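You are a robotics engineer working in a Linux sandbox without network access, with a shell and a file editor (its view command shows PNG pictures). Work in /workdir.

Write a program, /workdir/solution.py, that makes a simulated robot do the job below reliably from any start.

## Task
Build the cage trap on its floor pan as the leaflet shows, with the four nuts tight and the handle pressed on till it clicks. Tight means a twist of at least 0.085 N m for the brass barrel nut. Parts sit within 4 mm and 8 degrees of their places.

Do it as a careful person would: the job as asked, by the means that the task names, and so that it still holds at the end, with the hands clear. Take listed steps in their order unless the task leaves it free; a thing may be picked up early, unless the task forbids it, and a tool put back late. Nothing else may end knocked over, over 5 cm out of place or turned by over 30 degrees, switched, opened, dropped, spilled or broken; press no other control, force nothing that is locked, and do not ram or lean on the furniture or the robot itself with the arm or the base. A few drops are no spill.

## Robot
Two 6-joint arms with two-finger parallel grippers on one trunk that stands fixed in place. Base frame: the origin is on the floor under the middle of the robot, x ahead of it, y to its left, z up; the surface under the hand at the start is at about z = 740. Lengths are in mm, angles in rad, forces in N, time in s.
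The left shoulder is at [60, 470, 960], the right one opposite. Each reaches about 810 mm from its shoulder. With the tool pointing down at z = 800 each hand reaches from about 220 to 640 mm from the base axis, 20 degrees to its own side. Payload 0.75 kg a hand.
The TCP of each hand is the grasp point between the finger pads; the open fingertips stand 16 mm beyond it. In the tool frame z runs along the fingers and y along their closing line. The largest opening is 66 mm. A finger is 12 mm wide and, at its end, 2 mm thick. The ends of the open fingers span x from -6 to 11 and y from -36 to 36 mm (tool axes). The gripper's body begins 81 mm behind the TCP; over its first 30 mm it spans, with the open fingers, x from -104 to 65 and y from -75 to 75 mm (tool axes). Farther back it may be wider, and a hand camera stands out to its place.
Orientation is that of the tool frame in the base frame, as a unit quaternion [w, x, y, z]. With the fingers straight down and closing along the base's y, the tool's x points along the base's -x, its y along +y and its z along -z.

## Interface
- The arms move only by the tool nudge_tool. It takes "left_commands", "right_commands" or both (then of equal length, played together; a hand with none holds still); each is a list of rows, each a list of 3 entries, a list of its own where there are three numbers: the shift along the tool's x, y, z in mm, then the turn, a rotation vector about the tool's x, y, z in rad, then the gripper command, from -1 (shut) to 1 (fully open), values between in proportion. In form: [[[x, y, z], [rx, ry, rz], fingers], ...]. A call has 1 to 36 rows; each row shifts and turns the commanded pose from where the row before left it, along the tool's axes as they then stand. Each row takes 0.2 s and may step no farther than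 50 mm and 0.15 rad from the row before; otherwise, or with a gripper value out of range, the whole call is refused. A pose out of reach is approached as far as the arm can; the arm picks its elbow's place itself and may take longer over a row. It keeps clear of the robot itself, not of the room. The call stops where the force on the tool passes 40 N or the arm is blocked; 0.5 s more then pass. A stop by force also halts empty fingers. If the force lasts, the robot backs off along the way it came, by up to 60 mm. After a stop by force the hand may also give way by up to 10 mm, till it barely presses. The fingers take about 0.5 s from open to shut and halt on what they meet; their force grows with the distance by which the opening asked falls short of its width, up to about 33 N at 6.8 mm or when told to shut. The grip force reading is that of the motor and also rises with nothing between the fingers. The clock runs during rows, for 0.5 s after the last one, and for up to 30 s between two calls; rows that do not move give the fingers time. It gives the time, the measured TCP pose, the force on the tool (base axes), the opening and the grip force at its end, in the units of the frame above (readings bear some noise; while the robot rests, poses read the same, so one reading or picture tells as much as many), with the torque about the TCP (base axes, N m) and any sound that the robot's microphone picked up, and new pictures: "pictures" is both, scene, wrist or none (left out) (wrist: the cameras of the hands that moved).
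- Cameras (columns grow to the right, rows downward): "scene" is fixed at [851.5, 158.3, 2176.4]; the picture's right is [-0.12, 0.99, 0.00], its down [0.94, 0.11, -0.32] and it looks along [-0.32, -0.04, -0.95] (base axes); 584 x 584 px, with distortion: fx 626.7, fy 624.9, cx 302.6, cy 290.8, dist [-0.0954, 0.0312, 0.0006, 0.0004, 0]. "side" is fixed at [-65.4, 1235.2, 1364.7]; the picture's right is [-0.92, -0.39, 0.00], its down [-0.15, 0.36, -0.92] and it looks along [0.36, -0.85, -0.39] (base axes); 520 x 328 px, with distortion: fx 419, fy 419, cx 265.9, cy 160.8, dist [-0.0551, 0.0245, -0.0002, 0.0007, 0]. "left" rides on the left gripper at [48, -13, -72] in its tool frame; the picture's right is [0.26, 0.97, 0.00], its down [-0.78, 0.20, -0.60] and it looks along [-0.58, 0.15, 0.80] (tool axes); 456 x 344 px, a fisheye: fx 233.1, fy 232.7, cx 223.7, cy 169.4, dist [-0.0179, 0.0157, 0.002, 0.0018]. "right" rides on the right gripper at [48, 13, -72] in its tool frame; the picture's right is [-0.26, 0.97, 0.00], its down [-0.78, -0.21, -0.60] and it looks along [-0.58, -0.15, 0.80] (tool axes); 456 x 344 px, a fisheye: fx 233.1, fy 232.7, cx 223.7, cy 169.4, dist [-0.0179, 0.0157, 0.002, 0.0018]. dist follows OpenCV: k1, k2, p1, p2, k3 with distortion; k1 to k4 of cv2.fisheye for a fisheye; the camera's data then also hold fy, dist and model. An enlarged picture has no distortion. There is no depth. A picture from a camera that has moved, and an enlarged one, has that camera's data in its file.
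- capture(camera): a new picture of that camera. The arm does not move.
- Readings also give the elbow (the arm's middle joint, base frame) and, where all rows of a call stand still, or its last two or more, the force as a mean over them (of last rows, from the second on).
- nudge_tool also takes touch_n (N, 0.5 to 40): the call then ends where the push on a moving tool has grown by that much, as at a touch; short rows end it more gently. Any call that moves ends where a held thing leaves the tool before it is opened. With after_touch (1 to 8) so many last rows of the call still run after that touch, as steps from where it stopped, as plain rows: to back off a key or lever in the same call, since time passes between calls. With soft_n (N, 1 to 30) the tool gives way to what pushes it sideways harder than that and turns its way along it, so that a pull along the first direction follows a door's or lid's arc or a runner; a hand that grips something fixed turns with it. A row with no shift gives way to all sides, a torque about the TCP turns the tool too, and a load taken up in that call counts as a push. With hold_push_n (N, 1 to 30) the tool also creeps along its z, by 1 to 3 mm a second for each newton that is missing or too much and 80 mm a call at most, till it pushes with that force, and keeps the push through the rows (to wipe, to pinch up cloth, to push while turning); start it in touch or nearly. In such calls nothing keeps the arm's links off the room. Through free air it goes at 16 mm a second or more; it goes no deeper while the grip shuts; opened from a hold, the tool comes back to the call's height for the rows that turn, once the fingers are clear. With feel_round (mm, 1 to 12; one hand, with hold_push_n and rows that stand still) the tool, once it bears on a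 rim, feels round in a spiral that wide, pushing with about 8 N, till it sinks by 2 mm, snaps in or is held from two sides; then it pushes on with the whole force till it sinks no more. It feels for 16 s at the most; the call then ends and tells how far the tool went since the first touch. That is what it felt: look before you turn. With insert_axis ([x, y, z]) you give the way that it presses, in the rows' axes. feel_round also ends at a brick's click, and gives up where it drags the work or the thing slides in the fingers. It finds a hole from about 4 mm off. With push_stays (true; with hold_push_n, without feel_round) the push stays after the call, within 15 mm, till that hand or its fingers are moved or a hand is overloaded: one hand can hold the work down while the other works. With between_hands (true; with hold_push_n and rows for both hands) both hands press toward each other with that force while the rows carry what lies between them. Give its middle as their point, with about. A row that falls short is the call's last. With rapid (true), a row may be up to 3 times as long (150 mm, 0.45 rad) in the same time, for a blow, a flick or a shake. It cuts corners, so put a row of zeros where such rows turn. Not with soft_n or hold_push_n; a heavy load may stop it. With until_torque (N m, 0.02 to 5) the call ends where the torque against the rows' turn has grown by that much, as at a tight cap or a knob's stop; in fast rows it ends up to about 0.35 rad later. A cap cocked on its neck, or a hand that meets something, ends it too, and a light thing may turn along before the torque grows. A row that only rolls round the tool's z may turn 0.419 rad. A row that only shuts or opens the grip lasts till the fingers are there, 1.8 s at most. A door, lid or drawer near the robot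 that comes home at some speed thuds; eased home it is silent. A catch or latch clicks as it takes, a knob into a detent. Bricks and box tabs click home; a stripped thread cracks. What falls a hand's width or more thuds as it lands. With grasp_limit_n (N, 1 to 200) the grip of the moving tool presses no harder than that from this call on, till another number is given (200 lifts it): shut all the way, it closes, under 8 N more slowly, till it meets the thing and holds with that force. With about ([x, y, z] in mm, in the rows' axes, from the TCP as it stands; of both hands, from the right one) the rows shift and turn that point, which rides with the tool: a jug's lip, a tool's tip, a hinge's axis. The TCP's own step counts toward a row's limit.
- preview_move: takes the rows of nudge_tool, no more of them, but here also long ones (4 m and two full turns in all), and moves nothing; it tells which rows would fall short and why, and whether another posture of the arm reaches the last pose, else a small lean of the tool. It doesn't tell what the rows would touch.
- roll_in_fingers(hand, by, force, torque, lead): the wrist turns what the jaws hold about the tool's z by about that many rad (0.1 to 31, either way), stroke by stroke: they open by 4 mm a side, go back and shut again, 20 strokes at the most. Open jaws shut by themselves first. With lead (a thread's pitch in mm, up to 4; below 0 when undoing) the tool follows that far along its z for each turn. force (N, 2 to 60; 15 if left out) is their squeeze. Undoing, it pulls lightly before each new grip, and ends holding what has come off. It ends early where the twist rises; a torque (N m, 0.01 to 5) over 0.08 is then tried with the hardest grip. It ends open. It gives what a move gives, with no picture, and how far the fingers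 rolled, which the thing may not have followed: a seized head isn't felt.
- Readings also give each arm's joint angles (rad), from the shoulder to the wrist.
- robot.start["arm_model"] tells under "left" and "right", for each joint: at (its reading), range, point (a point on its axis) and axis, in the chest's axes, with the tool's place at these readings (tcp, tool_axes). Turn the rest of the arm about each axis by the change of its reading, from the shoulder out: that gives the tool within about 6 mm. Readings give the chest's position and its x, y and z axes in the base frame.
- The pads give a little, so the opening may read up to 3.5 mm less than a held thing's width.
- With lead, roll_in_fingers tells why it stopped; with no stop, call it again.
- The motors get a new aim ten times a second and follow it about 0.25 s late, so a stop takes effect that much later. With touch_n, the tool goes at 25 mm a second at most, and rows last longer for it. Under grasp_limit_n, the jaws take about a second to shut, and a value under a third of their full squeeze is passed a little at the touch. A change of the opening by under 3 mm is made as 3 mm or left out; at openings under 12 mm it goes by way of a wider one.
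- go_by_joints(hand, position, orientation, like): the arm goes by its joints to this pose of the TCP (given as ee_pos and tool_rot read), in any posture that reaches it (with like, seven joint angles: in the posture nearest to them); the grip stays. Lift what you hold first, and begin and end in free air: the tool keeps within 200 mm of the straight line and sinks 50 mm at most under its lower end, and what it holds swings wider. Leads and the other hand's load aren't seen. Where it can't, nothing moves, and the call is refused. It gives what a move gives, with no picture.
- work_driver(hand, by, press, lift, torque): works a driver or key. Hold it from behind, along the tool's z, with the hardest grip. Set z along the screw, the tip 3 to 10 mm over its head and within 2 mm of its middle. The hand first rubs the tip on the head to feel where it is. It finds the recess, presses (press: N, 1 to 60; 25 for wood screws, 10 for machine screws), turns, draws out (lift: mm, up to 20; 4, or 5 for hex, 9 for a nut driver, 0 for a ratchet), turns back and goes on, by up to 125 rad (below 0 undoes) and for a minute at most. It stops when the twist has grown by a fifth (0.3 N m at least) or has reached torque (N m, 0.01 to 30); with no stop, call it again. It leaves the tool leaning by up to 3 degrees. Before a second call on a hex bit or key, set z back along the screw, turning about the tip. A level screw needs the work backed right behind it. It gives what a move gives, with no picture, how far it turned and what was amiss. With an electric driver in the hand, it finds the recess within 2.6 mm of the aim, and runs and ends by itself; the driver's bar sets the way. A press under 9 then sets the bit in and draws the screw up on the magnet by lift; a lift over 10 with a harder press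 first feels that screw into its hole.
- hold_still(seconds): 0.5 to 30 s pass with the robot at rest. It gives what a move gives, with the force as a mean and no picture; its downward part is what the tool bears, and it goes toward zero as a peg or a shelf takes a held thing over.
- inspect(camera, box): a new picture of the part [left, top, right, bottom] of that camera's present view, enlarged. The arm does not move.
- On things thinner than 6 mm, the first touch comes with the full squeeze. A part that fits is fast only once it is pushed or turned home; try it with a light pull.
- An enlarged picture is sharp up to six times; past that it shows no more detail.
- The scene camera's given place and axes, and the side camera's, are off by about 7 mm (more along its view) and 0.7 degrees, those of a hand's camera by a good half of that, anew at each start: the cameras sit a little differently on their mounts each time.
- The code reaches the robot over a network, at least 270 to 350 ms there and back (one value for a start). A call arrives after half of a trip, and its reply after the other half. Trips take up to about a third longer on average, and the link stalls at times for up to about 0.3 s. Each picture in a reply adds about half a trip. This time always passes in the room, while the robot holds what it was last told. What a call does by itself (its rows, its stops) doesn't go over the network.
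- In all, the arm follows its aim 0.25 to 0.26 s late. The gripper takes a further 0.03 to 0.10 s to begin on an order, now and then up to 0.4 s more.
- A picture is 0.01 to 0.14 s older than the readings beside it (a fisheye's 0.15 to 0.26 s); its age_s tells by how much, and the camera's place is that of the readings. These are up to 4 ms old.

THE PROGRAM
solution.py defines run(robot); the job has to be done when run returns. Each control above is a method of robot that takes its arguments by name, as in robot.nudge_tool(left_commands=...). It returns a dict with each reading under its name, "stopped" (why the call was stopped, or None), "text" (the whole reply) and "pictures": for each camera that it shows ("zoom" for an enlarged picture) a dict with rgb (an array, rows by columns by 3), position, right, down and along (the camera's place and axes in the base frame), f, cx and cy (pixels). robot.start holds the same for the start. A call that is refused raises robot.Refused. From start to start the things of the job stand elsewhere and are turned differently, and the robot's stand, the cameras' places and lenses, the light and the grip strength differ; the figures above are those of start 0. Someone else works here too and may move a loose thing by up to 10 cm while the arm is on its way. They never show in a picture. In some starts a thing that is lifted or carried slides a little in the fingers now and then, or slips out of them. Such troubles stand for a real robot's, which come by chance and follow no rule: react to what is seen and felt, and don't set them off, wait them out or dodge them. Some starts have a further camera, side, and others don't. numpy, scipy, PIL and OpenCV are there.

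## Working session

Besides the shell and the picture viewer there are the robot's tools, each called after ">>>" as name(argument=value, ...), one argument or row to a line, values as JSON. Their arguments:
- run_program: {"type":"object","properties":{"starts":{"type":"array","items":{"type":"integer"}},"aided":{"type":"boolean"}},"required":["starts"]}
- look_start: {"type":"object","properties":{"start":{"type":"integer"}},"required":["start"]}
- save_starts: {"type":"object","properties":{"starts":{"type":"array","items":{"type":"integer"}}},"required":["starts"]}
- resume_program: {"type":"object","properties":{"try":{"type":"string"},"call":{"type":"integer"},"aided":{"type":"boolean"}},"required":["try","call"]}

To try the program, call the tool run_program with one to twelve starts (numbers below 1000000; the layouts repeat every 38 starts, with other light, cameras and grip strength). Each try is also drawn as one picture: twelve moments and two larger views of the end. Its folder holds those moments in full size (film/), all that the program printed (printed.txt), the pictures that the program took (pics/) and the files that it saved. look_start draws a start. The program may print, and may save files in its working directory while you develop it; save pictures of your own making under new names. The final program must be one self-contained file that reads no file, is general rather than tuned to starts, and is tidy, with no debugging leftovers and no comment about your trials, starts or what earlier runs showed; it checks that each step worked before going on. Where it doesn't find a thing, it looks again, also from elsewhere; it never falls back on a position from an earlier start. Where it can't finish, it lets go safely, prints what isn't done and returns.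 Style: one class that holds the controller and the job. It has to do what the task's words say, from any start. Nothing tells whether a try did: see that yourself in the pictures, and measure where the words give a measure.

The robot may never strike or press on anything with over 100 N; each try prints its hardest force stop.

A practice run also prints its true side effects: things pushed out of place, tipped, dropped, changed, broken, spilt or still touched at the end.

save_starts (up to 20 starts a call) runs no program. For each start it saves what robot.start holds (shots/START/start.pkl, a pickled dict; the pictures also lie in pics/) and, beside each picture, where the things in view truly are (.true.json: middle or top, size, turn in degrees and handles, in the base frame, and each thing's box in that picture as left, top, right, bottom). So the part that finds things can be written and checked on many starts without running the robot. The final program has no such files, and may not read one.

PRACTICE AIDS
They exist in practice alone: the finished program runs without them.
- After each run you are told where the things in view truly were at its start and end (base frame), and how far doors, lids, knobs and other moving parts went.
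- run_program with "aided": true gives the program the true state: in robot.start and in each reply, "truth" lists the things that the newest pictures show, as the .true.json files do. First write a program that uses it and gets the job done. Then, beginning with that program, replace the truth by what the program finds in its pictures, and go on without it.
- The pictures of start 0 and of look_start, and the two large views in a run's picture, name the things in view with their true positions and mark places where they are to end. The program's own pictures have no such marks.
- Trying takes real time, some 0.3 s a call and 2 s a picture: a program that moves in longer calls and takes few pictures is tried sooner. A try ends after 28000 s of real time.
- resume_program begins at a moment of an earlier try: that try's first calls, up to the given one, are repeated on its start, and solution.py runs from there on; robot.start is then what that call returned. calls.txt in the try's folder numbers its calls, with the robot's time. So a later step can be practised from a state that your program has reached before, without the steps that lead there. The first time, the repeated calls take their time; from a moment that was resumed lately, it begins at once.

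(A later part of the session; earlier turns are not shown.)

```bash
cd /workdir && cat src/d_vision.py src/f_find.py
```

```text
    # ------------------------------------------------------------ pictures

    def camera_pose(self, camera, joints=None):
        return (self.tool(camera, joints) if camera.moves else camera.base) @ camera.mount

    @staticmethod
    def raw_pixels(camera, local):
        """Where points of a camera's frame lie in its whole picture."""
        lens = camera.lens
        angle = np.arctan2(norm(local[..., :2], axis=-1, keepdims=True), local[..., 2:])
        radius = angle if lens.get("model") == "fisheye" else np.tan(np.minimum(angle, 1.0))
        k1, k2 = lens.get("dist", (0, 0))[:2]
        radius = radius * (1 + k1 * radius ** 2 + k2 * radius ** 4)
        return unit(local[..., :2]) * radius * lens["f"] + [lens["cx"], lens["cy"]]

    def look(self, camera, points, margin=12.0):
        """An enlarged picture of these points and a margin (mm) round them, or None if they are out of view."""
        if camera.moves and time.process_time() > self.read_at + 1:  # a resting arm creeps
            self.note(self.robot.hold_still(seconds=0.5))
        local = apply(inv(self.camera_pose(camera)), points)
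        size = np.array(camera.lens["rgb"].shape[1::-1])
        pixels, border = self.raw_pixels(camera, local), margin * camera.lens["f"] / norm(local, axis=1).mean()
        low, high = np.clip([pixels.min(0) - border, pixels.max(0) + border], 0, size)
        if (high - low).min() < 1.2 * border:
            return None
        side = np.clip((high - low).max(), size.max() / 6, 250 if camera.moves else size.min())
        corner = np.clip((low + high - side) / 2, 0, size - side)
        picture = self.robot.inspect(camera=camera.name, box=[int(v) for v in (*corner, *(corner + side))])
        return self.new_view(camera, picture["pictures"]["zoom"])

    def pictures(self, cameras, points, margin=12.0):
        return [view for view in (self.look(camera, points, margin) for camera in cameras) if view]

    def new_view(self, camera, picture):
        """A picture with its camera's pose and with the arms as they stood in it."""
        arms = [each for arm in self.arms for each in self.arm_solids(arm, lens=arm is not camera)]
        return Record(camera=camera, joints=camera.joints, pose=self.camera_pose(camera), arms=arms, maps={},
                      image=picture["rgb"].astype(np.float32), focal=picture["f"],
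                      centre=np.array([picture["cx"], picture["cy"]]) - 0.5, size=np.array(picture["rgb"].shape[1::-1]))

    @staticmethod
    def project(view, points, pose=np.eye(4)):
        local = apply(inv(view.pose) @ pose, points)
        return local[..., :2] / np.maximum(local[..., 2:], 1) * view.focal + view.centre

    def outline(self, view, form, pose, solids):
        """The edge points of a shape that a view should show, with their pixels and normals."""
        eye = view.pose[:3, 3]
        points, tangents = apply(pose, form.edges[:, :3]), form.edges[:, 3:6] @ pose[:3, :3].T
        points = points + form.edges[:, 6:] * unit(np.cross(tangents, eye - points))
        pixels = self.project(view, points)
        normals = unit(self.project(view, points + 0.1 * tangents) - pixels)[:, ::-1] * [-1, 1]
        slants = np.round(np.arctan2(normals[:, 1], normals[:, 0]) * 8 / np.pi).astype(int) % 8
        keep = np.flatnonzero(((pixels > 5) & (pixels < view.size - 6)).all(1))
        keep = self.random.permutation(keep)[:3000]
        keep = keep[~hidden(solids + view.arms + placed(pose, form.solids), points[keep], eye)]
        cells = (pixels[keep] // 4) @ [8, 8000] + slants[keep]
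        keep = keep[np.sort(np.unique(cells, return_index=True)[1])]
        return Record(view=view, points=points[keep], pixels=pixels[keep], normals=normals[keep], slants=slants[keep])

    @staticmethod
    def edge_map(view, blur):
        """For eight directions, how much more edge there is near each pixel than around it."""
        if not view.maps:
            image = cv2.GaussianBlur(view.image, (0, 0), 0.9)
            across, down = cv2.Sobel(image, -1, 1, 0) / 4, cv2.Sobel(image, -1, 0, 1) / 4
            xx, xy, yy = (across * across).sum(2), (across * down).sum(2), (down * down).sum(2)
            strength = np.clip((np.sqrt(xx + yy) - 5) / 25, 0, 1)
            view.maps[0] = [np.float32(strength * ((c * c * xx + 2 * c * s * xy + s * s * yy) / (xx + yy + 1e-3)) ** 4)
                            for c, s in ((np.cos(a), np.sin(a)) for a in np.arange(8, dtype=np.float32) * np.pi / 8)]
        if blur not in view.maps:
            near = [cv2.GaussianBlur(layer, (0, 0), blur) for layer in view.maps[0]]
            window = (8 * blur + 9,) * 2
            view.maps[blur] = np.array([layer - cv2.blur(layer, window) for layer in near])
            view.maps[blur] *= np.hypot(1, blur / 1.5)
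            view.maps[blur][:, [0, -1]] = view.maps[blur][:, :, [0, -1]] = 0
        return view.maps[blur]

    def rate(self, outlines, motions, blur, count=160):
        """How well the outlines lie on edges after each motion."""
        total = np.zeros(len(motions))
        for line in outlines:
            pixels = self.project(line.view, line.points[:count], motions)
            pixels = np.clip(pixels + 0.5, 0, line.view.size - 1).astype(int)
            values = self.edge_map(line.view, blur)[line.slants[:count], pixels[..., 1], pixels[..., 0]]
            total += values.sum(1) * max(1, len(line.points) / count)
        return total / max(sum(len(line.points) for line in outlines), 20)

    @staticmethod
    def slopes(line, pivot):
        """How many pixels each edge point moves along its normal for each component of a step."""
        local = apply(inv(line.view.pose), line.points)
        ahead = -(line.normals * local[:, :2]).sum(1) / local[:, Z]
        slope = (np.c_[line.normals, ahead] * line.view.focal / local[:, 2:]) @ line.view.pose[:3, :3].T
        return np.c_[slope, np.cross(line.points - pivot, slope)]

    @staticmethod
    def crossings(line, reach):
        """The offsets (pixels) and strengths of the edges along each point's normal."""
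        steps = np.arange(-reach - 2, reach + 3)
        tangents = line.normals[:, None, ::-1] * [1, -1]
        track = line.pixels[:, None] + steps[:, None] * line.normals[:, None]
        strips = np.array([cv2.remap(line.view.image, np.float32(track + side * tangents), None, cv2.INTER_LINEAR,
                                     borderMode=cv2.BORDER_REPLICATE) for side in (-2, 0, 2)])
        change = norm(strips.mean(0)[:, 2:] - strips.mean(0)[:, :-2], axis=2)
        before, peak, after = change[:, :-2], change[:, 1:-1], change[:, 2:]
        askew = norm(strips[2] - strips[0], axis=2)[:, 2:-2]
        is_peak = (peak > before) & (peak >= after)
        offsets = steps[2:-2] + is_peak * 0.5 * (before - after) / np.minimum(before - 2 * peak + after, -1e-6)
        return offsets, is_peak * np.clip((peak - 0.7 * askew - 4) / 20, 0, 1)

    def hunt(self, outlines, pivot, prior):
        """The step within a prior that lays the outlines on edges best, by a narrowing random search."""
        root = np.linalg.cholesky(prior)
        slopes = np.concatenate([self.slopes(line, pivot) for line in outlines]) @ root
        _, widths, axes = np.linalg.svd(slopes / np.sqrt(len(slopes)), full_matrices=False)
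        best, reach = np.zeros((1, 6)), np.full(6, 1.2)
        for blur in [size for size in (8, 4, 2) if size < widths[0] / 2] + [2, 1, 1]:
            count = int(np.clip(60 * np.prod(np.maximum(reach * widths / blur, 1)), 600, 12000))
            tries = np.r_[best, best[np.arange(count) % len(best)] + self.random.normal(size=(count, 6)) * reach]
            scores = np.concatenate([self.rate(outlines, motion(batch @ axes @ root.T, pivot), blur)
                                     for batch in np.array_split(tries, 1 + count // 1500)])
            best = tries[np.argsort(0.002 * (tries ** 2).sum(1) - scores)[:6 * blur]]
            reach = np.minimum(0.9 * blur / (widths + 1e-9), 0.6)
        return best[0] @ axes @ root.T

    def align(self, views, form, pose, prior, solids, pivot=None, search=True):
        """Fits a shape's pose to the edges in the views; the prior is that of a step about the pivot."""
        pivot = apply(pose, form.middle) if pivot is None else pivot
        fit = Record(pose=pose, step=np.zeros(6), match=0.0, count=0, information=np.zeros((6, 6)), covariance=prior)
        for blur in [None] * search + [2.0, 1.1, 0.8]:
            outlines = [self.outline(view, form, fit.pose, solids) for view in views]
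            outlines = [line for line in outlines if len(line.points) > 8]
            if not outlines:
                break
            if blur is None:
                fit.step = self.hunt(outlines, pivot, prior)
            else:
                self.refine(fit, outlines, pivot + fit.step[:3], prior, blur)
            fit.pose = motion(fit.step, pivot) @ pose
        return fit

    def refine(self, fit, outlines, pivot, prior, blur):
        """Improves a fit by least squares over the edges near its outlines, weighted by how near they are."""
        slopes = np.concatenate([self.slopes(line, pivot) for line in outlines])
        offsets, strengths = np.concatenate([self.crossings(line, int(3 * blur + 1)) for line in outlines], 1)
        offsets += (slopes @ fit.step)[:, None]
        trust = min(1.0, 60 / len(slopes))  # neighbouring points share their errors
        for _ in range(8):
            weights = strengths * np.exp(-0.5 * ((offsets - (slopes @ fit.step)[:, None]) / blur) ** 2)
            weights /= weights.sum(1, keepdims=True) + 0.15
            fit.information = trust * slopes.T @ (slopes * weights.sum(1, keepdims=True)) / blur ** 2
            fit.covariance = inv(fit.information + inv(prior))
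            fit.step = fit.covariance @ (trust * slopes.T @ (weights * offsets).sum(1) / blur ** 2)
        fit.match, fit.count = weights.sum() / len(slopes), len(slopes)

    # ------------------------------------------------------------ calibration

    def sensitivity(self, camera, joints):
        """How a camera's pose changes with the errors of its base, its joints' zeros and its mount."""
        pose = self.camera_pose(camera, joints)
        pivots, axes = hinges(self.frames(camera, joints)) if camera.moves else np.zeros((2, 6, 3))
        pivots, axes = np.r_[[camera.base[:3, 3]] * 3, pivots], np.r_[np.eye(3), axes]
        turns = np.c_[np.cross(axes, pose[:3, 3] - pivots), axes]
        return np.c_[np.eye(6, 3), turns.T, np.kron(np.eye(2), pose[:3, :3])]

    def camera_doubt(self, camera, joints):
        slopes = self.sensitivity(camera, joints)
        return slopes @ camera.covariance @ slopes.T + JITTER

    def register(self, views):
        """Fits the jig in views from one standpoint, and recalibrates their camera if it is found."""
        camera, pose = views[0].camera, views[0].pose
        prior = 2 * self.camera_doubt(camera, views[0].joints)
        fit = self.align(views, self.jig.shape, np.eye(4), prior, self.kit_solids(self.jig), pose[:3, 3])
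        for view in views:
            view.maps.clear()
        if fit.match < MATCH or fit.count < 150:
            return False
        weight = np.linalg.solve(np.eye(6) + fit.information @ JITTER, fit.information)
        measured = np.linalg.solve(fit.information + inv(spread(50, 0.3)), inv(fit.covariance) @ fit.step)
        camera.sightings.append((views[0].joints, inv(motion(measured, pose[:3, 3])) @ pose, weight))
        self.recalibrate(camera)
        for view in views:
            view.pose = self.camera_pose(camera, view.joints)
        return True

    def recalibrate(self, camera):
        """Finds the errors that explain all of a camera's sightings best, discounting stray ones."""
        for round_ in range(6):
            information, pull = np.diag(camera.doubt ** -2), -camera.error / camera.doubt ** 2
            for joints, pose, weight in camera.sightings:
                miss, slopes = between(self.camera_pose(camera, joints), pose), self.sensitivity(camera, joints)
                if round_ > 1:
                    weight = weight / (1 + miss @ weight @ miss / 30)
                information += slopes.T @ weight @ slopes
                pull += slopes.T @ weight @ miss
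            camera.covariance = inv(information)
            camera.error = camera.error + camera.covariance @ pull
            camera.base = motion(camera.error[:6], camera.nominal_base[:3, 3]) @ camera.nominal_base
            camera.zero, camera.mount = camera.error[6:12], camera.nominal_mount @ motion(camera.error[12:])


    # ------------------------------------------------------------ finding parts

    def observe(self, part, cameras, prior, upset, pivot=None):
        """Updates a part's pose from new pictures of these cameras, or else of all; False if they don't show it.

        The prior tells how far off it usually is, the upset how much farther it may have been pushed or have sunk.
        It may also have turned about its own axis.
        """
        form, solids = part.shape, self.kit_solids(part)
        views = self.pictures(cameras, apply(part.pose, form.corners), 18)
        best = self.align(views, form, part.pose, prior, solids, pivot)

        def better(fit):
            return fit if fit.match * min(fit.count / max(best.count, 1), 1) ** 0.5 > best.match + 0.025 else best

        for depth in (0, 0.15, 0.3):
            best = better(self.align(views, form, shift(-depth * upset[Z, :3]) @ part.pose, prior + upset, solids, pivot))
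        for pose in best.pose @ form.twins:
            best = better(self.align(views, form, pose, prior + spread(0, [0, 0, 0.25], pose), solids, pose[:3, 3]))
        if best.count < 100 or best.match < MATCH + 0.15 * self.lacks_colour(views, form, best.pose, solids):
            return len(cameras) < len(self.cameras) and self.observe(part, self.cameras, prior, upset, pivot)
        part.pose = best.pose @ turn(Z, form.round * between(best.pose, part.pose)[3:] @ best.pose[:3, Z])
        return True

    def colours(self, view, points):
        """A view's colours at these points; black outside it."""
        pixels = np.float32(self.project(view, points)).reshape(-1, points.shape[-2], 2)
        return cv2.remap(view.image, pixels, None, cv2.INTER_LINEAR).reshape(points.shape)

    def has_colour(self, view, points, colour):
        red, green, blue = np.moveaxis(self.colours(view, points) * view.camera.balance, -1, 0)
        low, high = np.transpose(colour)
        measures = np.stack([(red + 3) / (green + 3), (green + 3) / (blue + 3), green], -1)
        return ((measures > low) & (measures < high)).all(-1)

    def lacks_colour(self, views, form, pose, solids):
        """Whether the views show hardly any of a part's colour where they should. Bare metal may have any."""
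        points = apply(pose, form.paint)
        seen = [self.colours(view, points).any(1) & ~hidden(solids + view.arms, points, view.pose[:3, 3]) for view in views]
        coloured = [self.has_colour(view, points, form.colour) for view in views]
        return form.colour is not GREY and np.sum(coloured, where=seen) < 0.22 * np.sum(seen)

    def relief(self):
        """The points of a level grid, each on top of whatever is known to be there."""
        points = grid(*[np.arange(*span, CELL) for span in FIELD], [0]).reshape(np.ptp(FIELD[X]) // CELL, -1, 3)
        points[..., Z] = ground(points)
        tops = skin(grown(self.kit_solids()[1:], -0.4), CELL)
        np.maximum.at(points[..., Z], cells(tops), tops[:, Z])
        return points

    def spots(self, views, form, relief):
        """The places where the views agree on a part's colour, above all those where no known body explains it."""
        points = relief + [0, 0, min(np.ptp(form.corners, axis=0).min() / 2, 13)]
        for view in views:
            board = self.colours(view, points)[relief[..., Z] == 0]
            if board.any(1).sum() > 3000:
                view.camera.balance = BOARD_COLOUR / np.median(board[board.any(1)], axis=0)
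        masks = np.array([self.has_colour(view, points, form.colour) for view in views])
        some, kin = masks.any(0), (form.colour, GREY if form.colour is BLACK else None)
        known = grown(self.kit_solids(), 1)
        alike = grown(self.kit_solids(*[part for part in self.parts if part.shape.colour not in kin])[1:], 1.5)
        votes, voters = 0, 0.5
        for view, mask in zip(views, masks):
            eye = view.pose[:3, 3]
            seen = self.colours(view, points).any(2)[some] & ~hidden(known + view.arms, points[some], eye)
            votes += (mask[some] & seen) * (1 - 0.5 * hidden(alike, 2 * points[some] - eye, eye))
            voters += seen
        cover, spots = np.zeros(some.shape), []
        cover[some] = votes / voters
        cover = cv2.GaussianBlur(cover, (0, 0), 2)
        while cover.max() > 0.25 and len(spots) < 8:
            spots.append(points[np.unravel_index(cover.argmax(), cover.shape)])
            cover[norm((points - spots[-1])[..., :2], axis=2) < 12 + 0.5 * np.ptp(form.paint, axis=0).max()] = 0
        return spots

    def coloured_share(self, views, form, poses):
        """How much of a part has its colour in the views, for each pose."""
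        shares = [self.has_colour(view, apply(poses, form.paint[::2]), form.colour).mean(-1) for view in views]
        return np.sort(shares, axis=0)[-2:].mean(0)

    @staticmethod
    def landings(relief, points, pivot, offsets):
        """The motions that shift a body by each offset and let it sink onto the relief: level, and tipped if it may tip."""
        points = points[np.argsort(points[:, Z])[:len(points) // 2:1 + len(points) // 100]]
        under, slopes = points + offsets[:, None], grid(*[np.array([0, 1, -1, 2, -2, 3, -3]) / 10] * 2)
        floors = np.maximum(relief[..., Z][cells(under)] - points[:, Z], ground(under) - points[0, Z])
        lifts = (np.float32(floors[:, None]) - np.float32(slopes @ (points - pivot)[:, :2].T)).max(2)
        heights = lifts + 3 * norm(slopes, axis=1)
        k, tip = np.nonzero((heights == heights.min(1, keepdims=True)) | ~slopes.any(1))
        return motion(np.c_[offsets[k, :2], lifts[k, tip], slopes[tip, Y], -slopes[tip, X], 0 * k], pivot)

    def recognise(self, views, form, spot, relief):
        """The best fit of a part that rests somehow near a spot."""
        reach, solids, guesses = 9 + 0.35 * np.ptp(form.paint, axis=0).max(), self.kit_solids(), []
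        offsets = grid(*[np.linspace(-reach, reach, 27)] * 2, [0])
        for rest in form.rests:
            pose = shift(spot - apply(rest, form.paint.mean(0))) @ rest
            motions = self.landings(relief, apply(pose, form.skin), spot, offsets)
            motions = motions[np.argsort(-self.coloured_share(views, form, motions @ pose))[:120]]
            scores = self.rate([self.outline(view, form, pose, []) for view in views], motions, 2, 80)
            guesses.append((scores.max(), motions[scores.argmax()] @ pose))
        fits = [self.align(views, form, pose, self.resting_prior(pose, 1.2), solids)
                for _, pose in sorted(guesses, key=lambda guess: -guess[0])[:2 + len(guesses) // 25]]
        for fit in fits:
            fit.match *= min(1, self.coloured_share(views, form, fit.pose) / 0.5, fit.count / 40)
        return max(fits, key=lambda fit: fit.match * fit.count ** 0.3 * (1.06 if is_upright(fit.pose) else 1))

    @staticmethod
    def resting_prior(pose, depth):
        """How far off a resting part may be: one that does not stand upright also by a depth, and in its tilt."""
        return spread([2, 2, 0.15], [0.003, 0.003, 0.06]) if is_upright(pose) else spread([2, 2, depth], 0.09)

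    def survey(self):
        """Looks over the board for the parts whose places are not known, and closely where one may be."""
        tiles, views = [grid((-250, 190), (y - 170, y + 170), (0, 30)) for y in (-320, 0, 320)], []
        for camera in self.cameras:
            own = [view for view in (self.look(camera, tile) for tile in tiles) if view]
            views += own if own and self.register(own) else []
        for form in {part.shape.name: part.shape for part in self.parts if part.pose is None}.values():
            for spot in self.spots(views, form, relief := self.relief()):
                missing = [part for part in self.parts if part.shape is form and part.pose is None]
                close = self.pictures(self.cameras, spot[None], 12 + np.ptp(form.corners, axis=0).max()) if missing else []
                if close and (fit := self.recognise(close, form, spot, relief)).match > MATCH:
                    missing[0].pose = fit.pose

    def seek(self, form):
        """Searches from ever new standpoints for the parts whose places are not known, longest for those of one shape."""
        for part in self.parts:
            if part.pose is None and not any(self.confirm(part, place, self.cameras) for place in part.haunts[::-1]):
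                part.pose, part.entry = None, 0
        while missing := [part.shape.name for part in self.parts if part.pose is None]:
            if self.searches >= 3 and form.name not in missing:
                return
            if self.searches >= 8:
                raise RuntimeError(f"a {form.name} is nowhere to be seen")
            for arm in self.arms:
                if self.searches:
                    self.watch(arm, grid((-200, 120), arm.side * np.array([0, 400]), [20]), self.random.normal(size=3),
                               (380, 520), (0.7, 1.4), stay=False)
                else:
                    self.park(arm)
            self.searches += 1
            self.survey()
        self.searches = 0

    def spares(self, form=None):
        """The parts, or those of one shape, that have been found and are in no seat yet."""
        return [part for part in self.parts if part.shape is (form or part.shape) and part.pose is not None
                and not any(seat.part is part for seat in self.seats)]

    def watch(self, arm, points, axis, ranges=(220, 400), elevations=(0.15, 0.8), keep_off=(), stay=True):
        """Brings an idle arm's camera to where it sees these points well, if possible along an axis."""
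        other, target = self.other(arm), points.mean(0)
        screens = self.kit_solids(other.held) + self.arm_solids(other)
        solids = self.obstacles(arm) + [each for joints in keep_off for each in self.arm_solids(other, joints)]
        postures = np.r_[[arm.joints], self.vantages(arm, target, ranges, elevations, 3000)[:50]]
        cameras = self.camera_pose(arm, postures)
        sights = target - cameras[:, :3, 3]
        worth = np.array([1 - hidden(screens, points, eye).mean() for eye in cameras[:, :3, 3]])
        worth *= (0.7 + abs(unit(sights) @ unit(axis))) * np.minimum(380 / norm(sights, axis=1), 1)
        worth[0] *= 1.5 * stay * (unit(sights[0]) @ (cameras[0] @ turn(X, 0.38))[:3, Z] > 0.95)
        for joints in postures[np.argsort(0.1 * abs(postures - arm.joints).max(1) - worth)]:
            if self.clearance(arm, joints, solids, WIDE, limit=26)[0] < 25:
                continue
            if (joints == arm.joints).all():
                return
            if stops := self.route(arm, joints, attempts=10):
                self.traverse(arm, stops)
                return
        self.park(arm)
```

```bash
cd /workdir && cat src/a_head.py src/b_kit.py
```

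```text
"""Builds the cage trap on its floor pan with two arms.

Lengths are in mm, angles in rad. Poses are 4 x 4 matrices in the kit frame: its origin is on the
board under the middle of the pan, z points up and -y toward the trap's door.

The cameras and arms are first calibrated against the jig (board, racks and pan). Each part is then
found by fitting its edge model to pictures, gripped, measured again in the fingers, lowered into
its place and checked there.
"""
import contextlib
import functools
import itertools
import time
from types import SimpleNamespace as Record

import cv2
import numpy as np
from numpy.linalg import inv, norm
from scipy.spatial.transform import Rotation

X, Y, Z = range(3)
SIDES = (-1, 1)
CORNERS = tuple(itertools.product(SIDES, SIDES))


# ---------------------------------------------------------------- poses

def shift(offset):
    """The translation by each offset."""
    pose = np.tile(np.eye(4), np.shape(offset)[:-1] + (1, 1))
    pose[..., :3, 3] = offset
    return pose


def rise(height):
    """The translation along z by each height."""
    return shift(np.multiply.outer(height, [0, 0, 1]))


def turn(axis, angle):
    """The rotation about a coordinate axis by each angle."""
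    pose = np.tile(np.eye(4), np.shape(angle) + (1, 1))
    a, b = (axis + 1) % 3, (axis + 2) % 3
    pose[..., a, a] = pose[..., b, b] = np.cos(angle)
    pose[..., b, a], pose[..., a, b] = np.sin(angle), -np.sin(angle)
    return pose


def motion(step, pivot=np.zeros(3)):
    """The rigid motion for each step: a shift and a rotation vector about the pivot."""
    pose = shift(step[..., :3] + pivot)
    pose[..., :3, :3] = Rotation.from_rotvec(step[..., 3:].reshape(-1, 3)).as_matrix().reshape(pose[..., :3, :3].shape)
    return pose @ shift(-pivot)


def between(start, end):
    """The shift and rotation vector that lead from one pose to another."""
    spin = Rotation.from_matrix(end[..., :3, :3] @ np.swapaxes(start[..., :3, :3], -1, -2))
    return np.concatenate([end[..., :3, 3] - start[..., :3, 3], spin.as_rotvec()], -1)


def is_near(pose, other, mm, rad):
    return bool((norm(between(pose, other).reshape(2, 3), axis=1) < [mm, rad]).all())


def apply(pose, points):
    """Points of a frame in the coordinates of its parent."""
    origin = pose[..., :3, 3] if np.ndim(points) == 1 else pose[..., None, :3, 3]
    return points @ np.swapaxes(pose[..., :3, :3], -1, -2) + origin


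def unit(vectors):
    return vectors / (norm(vectors, axis=-1, keepdims=True) + 1e-12)


def grid(*axes):
    return np.array(list(itertools.product(*axes)), float)


def ranked(costs):
    """The indices of the finite costs, from the lowest up."""
    order = np.argsort(costs, axis=None)[:np.isfinite(costs).sum()]
    return list(zip(*np.unravel_index(order, costs.shape)))


def spread(mm, rad, frame=np.eye(4)):
    """The covariance of a step with these standard deviations along and about a frame's axes."""
    root = np.kron(np.eye(2), frame[:3, :3]) * np.r_[np.ones(3) * mm, np.ones(3) * rad]
    return root @ root.T


# ---------------------------------------------------------------- solids

def solid(x, y, z, axis=None, edges="all"):
    """A box, or the cylinder along an axis that fills it. An extent is (low, high) or a half width.

    edges tells what pictures show of it: "all", "sides" (a cylinder without its rims) or "none".
    """
    low, high = np.array([sorted(span) if np.ndim(span) else (-span, span) for span in (x, y, z)], float).T
    order = [X, Y, Z] if axis is None else [(axis + 1) % 3, (axis + 2) % 3, axis]
    pose = shift((low + high) / 2)
    pose[:3, :3] = np.eye(3)[:, order]
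    return Record(pose=pose, half=((high - low) / 2)[order], round=axis is not None, edges=edges)


def varied(record, **changes):
    return Record(**{**vars(record), **changes})


def placed(pose, records):
    return [varied(each, pose=pose @ each.pose) for each in records]


def grown(solids, margin):
    return [varied(each, half=each.half + margin) for each in solids]


def at(x, y, *solids):
    return placed(shift([x, y, 0]), solids)


def packed(solids):
    """The poses, half sizes and roundness of solids as arrays."""
    return tuple(np.array([getattr(each, key) for each in solids]) for key in ("pose", "half", "round"))


def distance(solids, points, limit=30.0):
    """The signed distance from each point to the nearest solid, up to a limit."""
    result = np.full(len(points), limit)
    poses, halves, rounds = packed(solids)
    centres, reaches = poses[:, :3, 3], np.einsum("nij,nj->ni", abs(poses[:, :3, :3]), halves) + limit
    points = np.ascontiguousarray(points.T)
    for k in np.flatnonzero(((centres + reaches > points.min(1)) & (centres - reaches < points.max(1))).all(1)):
        near = np.flatnonzero((abs(points[1:] - centres[k, 1:, None]) < reaches[k, 1:, None]).all(0))
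        local = abs(poses[k, :3, :3].T @ (points[:, near] - centres[k, :, None]))
        if rounds[k]:
            gaps = np.array([np.hypot(local[X], local[Y]), local[Z]]) - halves[k, 1:, None]
        else:
            gaps = local - halves[k, :, None]
        result[near] = np.minimum(result[near], norm(np.maximum(gaps, 0), axis=0) + np.minimum(gaps.max(0), 0))
    return result


def hidden(solids, points, eye):
    """Whether a solid lies between each point and the eye."""
    poses, halves, rounds = packed(solids)
    centres = poses[:, :3, 3] - eye
    ray, k = np.nonzero((centres ** 2).sum(1) - (unit(points - eye) @ centres.T) ** 2 < (halves ** 2).sum(1))
    start = np.einsum("ni,nij->nj", -centres, poses[:, :3, :3])[k]
    way = np.einsum("ni,nij->nj", points[ray] - eye, poses[k, :3, :3]) + 1e-9
    half, is_round = halves[k] - 0.15, rounds[k, None] & [True, True, False]
    square = (way[:, :2] ** 2).sum(1, keepdims=True)
    closest = -(start * way)[:, :2].sum(1, keepdims=True) / square
    chord = (half[:, :1] ** 2 - ((start + closest * way)[:, :2] ** 2).sum(1, keepdims=True)) / square
    middle = np.where(is_round, closest, -start / way)
    reach = np.where(is_round, np.sign(chord) * np.sqrt(abs(chord)), half / abs(way))
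    crossed = np.maximum((middle - reach).max(1), 0) < np.minimum((middle + reach).min(1), 1)
    return np.bincount(ray[crossed], minlength=len(points)) > 0


def circle(radius, z):
    """Points about 0.7 mm apart on a level circle, and its tangents there."""
    angle = np.linspace(0, 2 * np.pi, int(9 * radius), endpoint=False)
    cos, sin = np.cos(angle), np.sin(angle)
    return np.c_[radius * cos, radius * sin, 0 * angle + z], np.c_[-sin, cos, 0 * angle]


def edge_samples(solids, holes):
    """Rows of point, tangent and radius; a radius marks an axis whose contour depends on the view."""
    rows = []
    for x, y, z, radius in holes:
        points, tangents = circle(radius, z)
        rows.append(np.c_[points + [x, y, 0], tangents, np.zeros(len(points))])
    for each in solids:
        creases = []
        if each.round and each.edges != "none":
            axis = apply(each.pose, grid([0], [0], np.arange(0.5 - each.half[Z], each.half[Z])))
            rows += [np.c_[axis, np.tile([*each.pose[:3, Z], side * each.half[X]], (len(axis), 1))] for side in SIDES]
        if each.round and each.edges == "all":
            creases = [(*circle(each.half[X], side * each.half[Z]), np.eye(3)[Z]) for side in SIDES]
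        elif each.edges == "all":
            for axis in (X, Y, Z):
                points = grid(*[np.arange(0.5 - h, h) if k == axis else (-h, h) for k, h in enumerate(each.half)])
                creases.append((points, np.tile(np.eye(3)[axis], (len(points), 1)), np.eye(3)[axis - 1]))
        for points, tangents, across in creases:
            # An edge shows where one or three of the four quarters around it are filled.
            quarters = [points + 0.2 * (a * across + b * np.cross(tangents, across)) for a, b in CORNERS]
            real = sum(distance(solids, apply(each.pose, quarter), 1.0) < 0 for quarter in quarters) % 2 == 1
            rows.append(np.c_[apply(each.pose, points), tangents @ each.pose[:3, :3].T, np.zeros(len(points))][real])
    return np.concatenate(rows)


def skin(solids, spacing):
    """Points that cover the surfaces of solids."""
    patches = []
    for each in solids:
        points = grid(*[np.linspace(-1, 1, 2 + each.round + int(2 * h / spacing)) for h in each.half])
        points = points[abs(points).max(1) == 1]
        if each.round:
            points[:, :2] = unit(points[:, :2]) * abs(points[:, :2]).max(1, keepdims=True)
        patches.append(apply(each.pose, points * each.half))
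    return np.concatenate(patches)


def shape(solids, holes=(), painted=None, **facts):
    """A body's model; so many of its solids are painted in its colour.

    The facts of a part are its name, colour and mass (kg), its grasps, the orientations in which it rests,
    its likes (the poses in which it is the same), the squeeze that it bears (N), its twins (those in which it looks much the same),
    whether it is round, whether it goes into grooves, and by how much it may lean and be short of its seat when it is let go.
    """
    points, paint = skin(solids, 6), skin(solids[:painted], 4)
    low, high = points.min(0), points.max(0)
    return varied(Record(solids=solids, edges=edge_samples(solids, holes), skin=points,
                         paint=0.8 * paint[::1 + len(paint) // 80] + 0.2 * paint.mean(0),
                         corners=grid(*zip(low, high)), middle=(low + high) / 2,
                         squeeze=200, twins=np.eye(4)[None], round=False, slotted=False, snaps=False, lean=0.0, drops=(0,)), **facts)
# ---------------------------------------------------------------- the kit

TABLE = -18.0
BOARD = ((-199.7, 119.7), (-439.7, 439.7))
FIELD, CELL = ((-240, 190), (-490, 490)), 2  # where parts are sought, and on how fine a grid
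DRAW = 46.0  # how far the board may be drawn toward the robot
BOARD_COLOUR = np.array([118.0, 94.0, 75.0])
RODS = ((52, 110), (52, -110), (-52, 110), (-52, -110))
PEGS = tuple((-85, -200 - 62 * k) for k in range(4))  # on which the posts stand ready
ROD_TOP, PEG_TOP = 122.0, 21.5
SPIKES = np.array([(*rod, z) for rod in RODS for z in np.arange(ROD_TOP, 0, -12)])  # rods slip between sample points
NUT_SEAT, THREAD = 111.0, 4.8  # the height of a tight nut, and how far above that the thread takes it
PITCH, TIGHT, SNAP = 0.8, 0.13, 3.0
PINCH = np.array([3.0, 0.0, 11.0])  # the middle of the pads' contact, in the tool frame
IN_PADS = np.array([1, 0, 1, 0, 1, 0])  # the components of a step that slide a part between the pads
UPRIGHT = np.eye(4)[None]
SEATED = (3.3, 0.12)  # how far off and askew a part may sit
TRAP = solid(66, 123, (0, 111))

# The ranges of red over green, green over blue and green, in a picture balanced on the board.
YELLOW = ((0.95, 1.5), (1.6, 99), (45, 999))
RED = ((1.52, 99), (0.3, 99), (8, 999))
BLUE = ((0, 0.95), (0, 0.8), (20, 999))
GREEN = ((0, 0.9), (0.9, 1.7), (20, 999))
GREY = ((0.85, 1.1), (0.85, 1.1), (80, 999))
BLACK = ((0.75, 1.13), (0.8, 1.2), (2, 125))


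def ground(points):
    """The height of the board or the table under each point."""
    low, high = np.transpose(BOARD)
    return np.where(((points[..., :2] > low) & (points[..., :2] < high)).all(-1), 0, TABLE)


def cells(points):
    """The index of each point in the grid over the field."""
    return tuple(((points[..., k].clip(low, high - CELL) - low) / CELL).round().astype(int) for k, (low, high) in enumerate(FIELD))


def is_upright(pose):
    return abs(pose[Z, Z]) > 0.998


def spun(poses, count, span=2 * np.pi):
    """Each pose in so many headings, evenly spread over a span."""
    return (turn(Z, np.arange(count) * span / count)[:, None] @ poses).reshape(-1, 4, 4)


def rack(x, y, half_length, yaw):
    """A wooden rack with a slot for one panel."""
    rails = [solid(half_length + 9, (2.2 * side, 9 * side), (0, 16)) for side in SIDES]
    ends = [solid(((half_length + 1) * side, (half_length + 9) * side), 2.2, (0, 16)) for side in SIDES]
    return placed(shift([x, y, 0]) @ turn(Z, yaw), rails + ends)


def jig():
    """Everything that stays put: the board, the racks and the pan between its cleats."""
    solids = [solid(*BOARD, (TABLE, 0)), solid(65.7, 124.7, (0, 3)),
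              solid(42, (47, 57), (3, 17)), *at(0, 82, solid(22, 22, (3, 8.5), Z)),
              *rack(20, 300, 102, np.pi / 2), *rack(85, 300, 102, np.pi / 2),
              *rack(-105, 385, 44, 0), *rack(-105, 315, 38, 0), *rack(-105, 245, 44, 0)]
    for side in SIDES:
        solids += at(73 * side, 0, solid(5.8, 39.8, (0, 7.9))) + at(0, 132 * side, solid(24.8, 5.8, (0, 7.9)))
        solids += at(52 * side, 0, solid(1.4, 102, (3, 7))) + at(0, 110 * side, solid(44, 1.4, (3, 7)))
        solids += at(24 * side, 20, solid(2, 2, (3, 13.5), Z))
        solids += at(45, -300 + 66 * side, solid(60, 5, (0, 12), edges="none"))
    for rod, peg in zip(RODS, PEGS):
        solids += at(*rod, solid(2.5, 2.5, (3, ROD_TOP - 1), Z, "sides")) + at(*peg, solid(2, 2, (0, PEG_TOP), Z, "none"))
    holds = grasps(18, [(-153, 385, 11), (-147, 315, 11), (-153, 245, 11)], (0, 180), 60)
    holds += grasps(18, [(20, 406, 11)], (90, -90), 60) + grasps(4, [(*peg, 12) for peg in PEGS], (90, -90), 45)
    return shape(solids + at(-145, 122.5, solid(36, 36, (0, 8), edges="none")), [(0, 82, 8.5, 18)], grasps=holds)


def grasps(width, points, headings, lean, cost=0.0, frame=np.eye(4), depth=0.0, least=0):
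    """The ways to pinch at each point: closing across a heading, and leaning along it by up to so many degrees."""
    tilts = [tilt for tilt in np.arange(-180, 180, 7.5) if least <= abs(tilt) <= lean]
    return [Record(width=width, cost=cost, room=0, steep=0, approach=None, pose=shift(point) @ frame @ turn(Z, np.radians(heading))
                   @ turn(Y, np.radians(180 - tilt)) @ rise(depth) @ shift(-PINCH))
            for point in points for heading in headings for tilt in tilts]


def approach(hold):
    """A grasp as the hand comes to it: maybe askew till the pads square the part, and with less than the usual room."""
    return hold.approach or hold


def mesh_panel(name, half_length, height, colour, drops):
    frame = [solid(half_length, 1.5, (z, z + 3), X, "sides") for z in (0, height - 3)]
    frame += [solid((half_length * side, (half_length - 3) * side), 1.5, (0, height), Z, "sides") for side in SIDES]
    along = (half_length - 14) * np.sin(np.linspace(-1.4, 1.4, 7 if half_length > 60 else 3))
    return shape(frame + [solid(half_length - 4, 0.6, (4, height - 4), edges="none")], name=name, colour=colour,
                 mass=4e-6 * half_length * height, likes=spun(UPRIGHT, 2), slotted=True, drops=drops,
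                 grasps=grasps(3, grid(along, [0], [height - 16]), (0, 180), 90)
                 + grasps(3, grid(along, [0], [height - 8]), (0, 180), 90, 0.8),
                 rests=spun(turn(X, [0, np.pi / 2]), 24, np.pi))


def post():
    lips = [solid((7, 13), (2.1 * side, 7 * side), (0, 105)) for side in SIDES]
    holds = [hold for z, least in ((90, 0), (50, 37)) for hold in
             grasps(20, [(0, -3, z)], (0, 180), 120, least=least) + grasps(20, [(3, 0, z)], (90, -90), 120, least=least)
             + grasps(24, [(1.5, -1.5, z)], (45, -135), 90, 1.5, depth=4, least=least)]
    return shape([solid(7, 7, (0, 105))] + lips + placed(turn(Z, -np.pi / 2), lips), [(0, 0, 0, 3.2), (0, 0, 105, 3.2)],
                 name="corner post", colour=GREY, mass=0.05, likes=UPRIGHT, drops=(0, 10), grasps=holds,
                 twins=shift([3, -3, 0]) @ spun(UPRIGHT, 4) @ shift([-3, 3, 0]),
                 rests=spun(np.r_[UPRIGHT, turn(Y, np.pi / 2) @ turn(Z, np.radians([0, 45, 90, 180, 270]))], 36))


def roof():
    solids = [solid(46, (104, 120), (0, 3)), solid(46, (-106, -94), (0, 3)), solid(12, (-94, 104), (0, 3)),
              solid(7.8, (0, 40), (3, 20)), *at(0, 20, solid(4, 4, (20, 31.5), Z)),
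              *at(0, -52, solid(2, 2, (3, 21.5), Z))]
    for side in SIDES:
        solids += [solid((46 * side, 63 * side), 120, (0, 3)), solid((2.5 * side, 6.3 * side), (-93, -87), (3, 11)),
                   solid((13 * side, 45 * side), (-93, 103), (0.5, 1.5), edges="none")]
    return shape(solids, [(x, y, z, 3.5) for x, y in RODS for z in (0, 3)],
                 name="roof", colour=GREY, mass=0.1, likes=UPRIGHT, rests=spun(UPRIGHT, 120),
                 grasps=grasps(16, grid([0], (7, 33), [13]), (90, -90), 53) + grasps(40, [(0, 20, 13)], (0, 180), 75))


def treadle():
    return shape([solid(34, 42.5, (0, 2)), solid(16, (39.5, 42.5), (2, 24))],
                 [(24 * side, 27.5, 2, 3.1) for side in SIDES], name="treadle", colour=YELLOW, mass=0.02,
                 likes=UPRIGHT, lean=0.07, drops=(0, 3, 6), rests=spun(UPRIGHT, 48),
                 grasps=grasps(3, grid((-7, 0), [41], [12.5]), (0, 180), 53)
                 + grasps(3, grid((-10, 0, 10), [41], [18]), (0, 180), 68, 0.5)
                 + grasps(32, grid([0], [41], (12.5, 18)), (90, -90), 68, 1.0))


def shutter():
    return shape([solid(44, 1.5, (0, 100)), solid(20, 1.5, (100, 135))], name="shutter", colour=RED, mass=0.03,
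                 likes=spun(UPRIGHT, 2), slotted=True, drops=(0, 8), rests=spun(turn(X, [0, np.pi / 2]), 48),
                 grasps=grasps(3, [(0, 0, 126), (-11, 0, 122), (11, 0, 122), (-28, 0, 80), (28, 0, 80)], (0, 180), 90))


def cup():
    return shape([solid(17, 17, (0, 26), Z)], [(0, 0, 26, 15.5)], name="bait cup", colour=RED, mass=0.01, squeeze=12,
                 likes=spun(UPRIGHT, 24), round=True, lean=0.2,
                 grasps=grasps(34, [(0, 0, 19)], range(0, 360, 30), 60)
                 + grasps(34, [(0, 0, 23)], range(0, 360, 15), 83, 0.5, least=30),
                 rests=np.r_[UPRIGHT, spun(turn(Y, [0.35, 0.7, 1.1, np.pi / 2]), 16)])


def nut():
    return shape([solid(7, 7, (0.8, 15.2), Z), solid(6.4, 6.4, (0, 16), Z)], [(0, 0, 0, 3.05), (0, 0, 16, 3.05)],
                 name="nut", colour=YELLOW, mass=0.015, round=True,
                 likes=spun(np.array([np.eye(4), rise(16) @ turn(Y, np.pi)]), 24),
                 grasps=grasps(14, [(0, 0, 10)], range(0, 360, 30), 53) + grasps(14, [(0, 0, 8)], (0, 180), 180, 0.3, depth=-2.5),
                 rests=np.r_[UPRIGHT, spun(turn(Y, [np.pi / 2]), 12, np.pi)])


def lever():
    return shape([solid(6.9, 6.9, (0, 15.7), Z), solid(1.2, (-50, -7), (1.6, 4), Y, "sides"),
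                  solid(1.2, (-53.2, -50.8), (4, 15), Z)], [(0, 0, 0, 2.6), (0, 0, 15.7, 2.6)],
                 name="lever", colour=BLUE, mass=0.01, likes=UPRIGHT, painted=1, twins=spun(UPRIGHT, 10),
                 grasps=grasps(14, [(0, 0, 10)], (60, 90, 120, 240, 270, 300), 75)
                 + grasps(14, [(0, 0, 11)], (0, 30, 150, 180, 210, 330), 135, 0.3, depth=-2.5)
                 + grasps(3, [(0, -52, 10)], range(0, 360, 20), 60, 4) + grasps(3, [(0, -52, 11)], (0, 180), 135, 4, least=67),
                 rests=spun(np.r_[turn(Y, [0, np.pi / 2, -np.pi / 2]), turn(X, [-0.45])], 36))


def handle():
    """A bar with rounded edges on a round socket."""
    core, radius, bar = np.array([(-4.7, 4.7), (-35.6, 35.6), (18.6, 25.8)]), 4, []
    for axis in (X, Y, Z):
        bar.append(solid(*(core + np.outer(np.eye(3)[axis], SIDES) * (radius + 0.1)), edges="none"))
        spans = [[ends] if k == axis else np.add.outer(ends, [-radius, radius]) for k, ends in enumerate(core)]
        bar += [solid(*extents, axis, "sides") for extents in itertools.product(*spans)]
    return shape(bar + [solid(8.7, 8.7, (0, 14.6), Z)], name="handle", colour=BLACK, mass=0.02, likes=spun(UPRIGHT, 2),
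                 grasps=grasps(18, [(0, 0, 22)], (90, -90), 90) + grasps(18, grid([0], (-28, 28), [22]), (90, -90), 90, 2)
                 + grasps(17, [(0, 0, 6)], (0, 180), 180, 1, least=90)
                 + grasps(15, grid([0], (-28, 28), [22.5]), (90, -90), 180, frame=turn(Y, np.pi / 2)), drops=(SNAP,), snaps=True,
                 rests=np.r_[spun(UPRIGHT, 18, np.pi), spun(turn(X, [-0.3, 0, 0.3]) @ turn(Y, np.pi / 2), 36)])


def site(x, y, z, entry=0.0, quarters=0):
    """A part's place, turned by so many quarters; going down, the part enters it this far above."""
    return Record(pose=shift([x, y, z]) @ turn(Z, quarters * np.pi / 2), entry=entry, aloft=False, drop=0, cost=0)


def leaflet():
    """The steps in their order: a part's shape, the places that the jig has for it, and its seats in the trap."""
    return [
        (treadle(), [site(-145, 122.5, 8, 8)], [site(0, -7.5, 3, 11)]),
        (cup(), [None], [site(0, 82, 3, 5.5)]),
        (mesh_panel("bait guard", 38, 62, GREY, (0,)), [site(-105, 315, 0, 16)], [site(0, 52, 3, 14)]),
        (post(), [site(*peg, 0, PEG_TOP) for peg in PEGS],
         [site(x, y, 3, ROD_TOP - 3, quarters) for (x, y), quarters in zip(RODS, (-1, 2, 0, 1))]),
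        (mesh_panel("long panel", 102, 100, GREEN, (0, 8, 16, 25, 35)), [site(x, 300, 0, 16, 1) for x in (20, 85)],
         [site(x, 0, 7, 101, 1) for x in (52, -52)]),
        (mesh_panel("end panel", 44, 100, GREEN, (0, 8, 16)), [site(-105, 385, 0, 16)], [site(0, 110, 7, 101)]),
        (roof(), [site(45, -300, 12)], [site(0, 0, 108, ROD_TOP - 108)]),
        (nut(), [None] * 4, [site(x, y, NUT_SEAT + THREAD, ROD_TOP - NUT_SEAT - THREAD) for x, y in RODS]),
        (handle(), [None], [site(0, 20, 128, 12)]),
        (lever(), [None], [site(0, -52, 111, 18.5)]),
        (shutter(), [site(-105, 245, 0, 16)], [site(0, -110, 7, 120)]),
    ]


# ---------------------------------------------------------------- the robot

LINKS = ((Z, (0, 0, 0)), (Y, (0, 0, 0)), (Y, (59.55, 0, 300)), (Z, (0, 0, 300)), (Y, (0, 0, 0)), (Z, (0, 0, 199.7)))
JOINT_LOW = np.array([-2.2, -1.6, 0.40, -2.6, 0.25, -2.98])
JOINT_HIGH = np.array([2.2, 1.21, 2.75, 2.6, 2.13, 2.98])
MASSES = ((1, 0.9, (42, 0, 210)), (2, 0.35, (0, 0, 120)), (3, 0.45, (0, 0, -45)), (5, 0.9, (-8, 0, -115)))  # link, kg
SAG = np.array([0, 2.3, 1.9, 10, 7, 10]) * 1e-3  # rad that a joint yields for each N m
STICTION = np.array([2.5, 5.5, 5.2, 1.8, 2.4, 2]) * 1e-3  # rad by which a moving joint trails its command
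STICTION_GAIN = np.array([0, 1.1, 0, 0, 0, 0]) * 1e-3  # and what each N m adds to that
LEAST_STEP = np.array([3, 3, 5, 7, 7, 20]) * 1e-4  # rad; a joint that is to move less is not pushed fully
# An arm misses its aim by the tool's wander, and by each joint's unforeseen sag and friction.
MISS_SIZE = np.r_[[1.1] * 3, np.array([4, 4, 4, 0.6, 1, 1, 1.5, 2, 1, 0.8, 2.5, 1.5, 1, 1, 1]) * 1e-3]
MISS_MEMORY = np.repeat([0.82, 0.97, 0.99], 6)  # the share of each that lasts from row to row
WIDE = 66.0
BACK, HOVER = 50.0, 15.0  # how far a hand stands off before a grip, and a part above its entry
LEAN = 0.22  # the most that a hand may lean away from a grasp so as to reach it
PLAYS = {20: 0.0, 12: 0.4, 7: 2.0}  # how much wider than a part the jaws may come to it, and how awkward that is
DARING = (0, 1.5, 3)  # how much of the room round the fingers a grasp may do without, if need be
MATCH = 0.41  # the share of its edges that has to show for a body to count as seen
JITTER = spread(0.12, 0.0006)  # what the readings leave open of a camera's pose
SHOVE = spread([7, 7, 0], [0, 0, 0.2])  # what a knock does to a resting part


def chain(joints):
    """The frame after each joint, from the shoulder; the last one is the tool's."""
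    frames = [np.eye(4)]
    for k, (axis, offset) in enumerate(LINKS):
        frames.append(frames[-1] @ shift(offset) @ turn(axis, joints[..., k]))
    return np.stack(frames[1:], -3)


def hinges(frames):
    """A point on each joint's axis, and that axis."""
    return frames[..., :3, 3], np.stack([frames[..., k, :3, axis] for k, (axis, _) in enumerate(LINKS)], -2)


def jacobian(frames):
    """The tool's step for a radian of each joint, one in each row."""
    pivots, axes = hinges(frames)
    return np.concatenate([np.cross(axes, pivots[..., -1:, :] - pivots), axes], -1)


def unchain(tools):
    """The joint angles for tool poses in the shoulder's frame; out of reach the arm is stretched."""
    (ahead, _, up), forearm, hand = LINKS[2][1], LINKS[3][1][Z], LINKS[5][1][Z]
    upper, bend = np.hypot(ahead, up), np.arctan2(ahead, up)
    x, y, z = np.moveaxis(apply(tools, np.array([0, 0, -hand])), -1, 0)
    elbow = np.arccos(np.clip((x * x + y * y + z * z - upper ** 2 - forearm ** 2) / (2 * upper * forearm), -1, 1))
    waist = np.arctan2(y, x)
    lean = np.arctan2(np.hypot(x, y), z) - np.arctan2(forearm * np.sin(elbow), upper + forearm * np.cos(elbow))
    wrist = turn(Y, -lean - elbow) @ turn(Z, -waist) @ tools
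    return np.stack([waist, lean - bend, elbow + bend, np.arctan2(wrist[..., 1, 2], wrist[..., 0, 2]),
                     np.arccos(np.clip(wrist[..., 2, 2], -1, 1)), np.arctan2(wrist[..., 2, 1], -wrist[..., 2, 0])], -1)


def shortfall(tools):
    """By how much the wrist is out of reach for tool poses in the shoulder's frame."""
    wrists = apply(tools, -np.array(LINKS[5][1]))
    far = norm(wrists, axis=-1)
    return far - 605.8 * np.cos(np.maximum(np.arccos(wrists[..., Z] / far) - 1.37, 0.14))


def leaned(tools, most, point):
    """Tool poses in the shoulder's frame, turned about one of their points by up to this angle till they are in reach."""
    lack = shortfall(tools)
    if not most or lack.max() < 0:
        return tools
    pivots = apply(tools, point)
    step = np.concatenate([0 * pivots, most * unit(np.cross(tools[..., :3, Z], pivots))], -1)
    gain = np.maximum(lack - shortfall(motion(step, pivots) @ tools), 1e-6)
    return motion(step * np.clip(lack / gain, 0, 1)[..., None], pivots) @ tools


def backed(tools, mm, steep):
    """Tool poses drawn back along the fingers, and upward so many times as much."""
    return shift(mm * unit(np.multiply.outer(steep, [0, 0, 1]) - tools[..., :3, Z])) @ tools


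def gravity_torque(joints, load):
    """The torque (N m) that the arm's weight and a load (kg) put on each joint."""
    frames = chain(joints)
    pivots, axes = hinges(frames)
    torque = np.zeros(joints.shape)
    for link, mass, centre in MASSES + ((5, load, PINCH),):
        levers = apply(frames[..., link, :, :], np.array(centre))[..., None, :] - pivots
        torque[..., :link + 1] += (np.cross(levers, [0, 0, -9.81e-3 * mass]) * axes).sum(-1)[..., :link + 1]
    return torque


def finger_section(z):
    """A finger's span in x, and in y from its tip's inner face, at this z of the tool."""
    stations = ((-80, -24, 22, 8, 30), (-55, -28, 28, 8, 30), (-35, -21, 20, 5.5, 26), (16, -2.5, 8.5, 0, 2))
    heights, *spans = np.transpose(stations)
    return np.reshape([np.interp(z, heights, span) for span in spans], (2, 2))


def finger_solids(opening):
    """Boxes that enclose both fingers."""
    solids = []
    for back, front in itertools.pairwise((-80, -55, -48, -41, -34, -27, -20, -13, -6, 1, 9, 16.5)):
        both = np.c_[finger_section(back), finger_section(front)]
        x, y = np.c_[both.min(1), both.max(1)]
        solids += [solid(x, side * (y + opening / 2), (back, front)) for side in SIDES]
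    return solids


def finger_skin():
    """Points on the shut finger at +y, closer together toward its tip."""
    slices = [(z, solid(*finger_section(z), (z, z))) for z in (16, 12, 7, 1, -6, -14, -23, -33, -44, -56, -70)]
    return np.concatenate([np.unique(skin([section], 4 + (16 - z) / 7), axis=0) for z, section in slices])


def palm_skin(side):
    """Points on the hand's body, so close together at its front that no rod fits between them."""
    fine, coarse = (skin(PALM + LENS[side], spacing) for spacing in (10, 16))
    return np.r_[fine[fine[:, Z] > -80], coarse[coarse[:, Z] < -80]]


THROAT = grid([3], np.linspace(-0.5, 0.5, 9), range(-30, -70, -6))  # the space between jaws that are 1 mm open
BITE = grid((1, 5), np.linspace(-0.48, 0.48, 25), [13]).reshape(2, -1, 3)  # and two lines between their tips
PALM = [solid((-23, 21), 76, (-110, -79)), solid((-39, 28), 30, (-138, -88)), solid((-70, -39), 16, (-140, -112)),
        solid((-114, -65), 27, (-147, -99))]
LENS = {side: [solid((20, 64), (4 * side, -28 * side), (-94, -66))] for side in SIDES}
LIMBS = ((1, solid((-30, 85), 45, (0, 330))), (2, solid(25, 40, (0, 180))), (3, solid(24, 48, (-120, 22))),
         (4, solid((-25, 42), 36, (0, 62))))
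STAND = [solid((-400, 175), 610, (760, 836)), solid((-260, -140), 60, (836, 1800), Z)]  # in the robot's base frame
STAND += [solid((-30, 150), (380 * side, 560 * side), (836, 985), Z) for side in SIDES]
ROOM = [solid((-245, 700), 900, (TABLE - 40, TABLE)), solid((160, 500), 380, (TABLE, 60)),
        solid((180, 500), 380, (60, 150)), solid((205, 500), 380, (150, 320)), solid((20, 320), (-760, -470), (TABLE, 35))]
```

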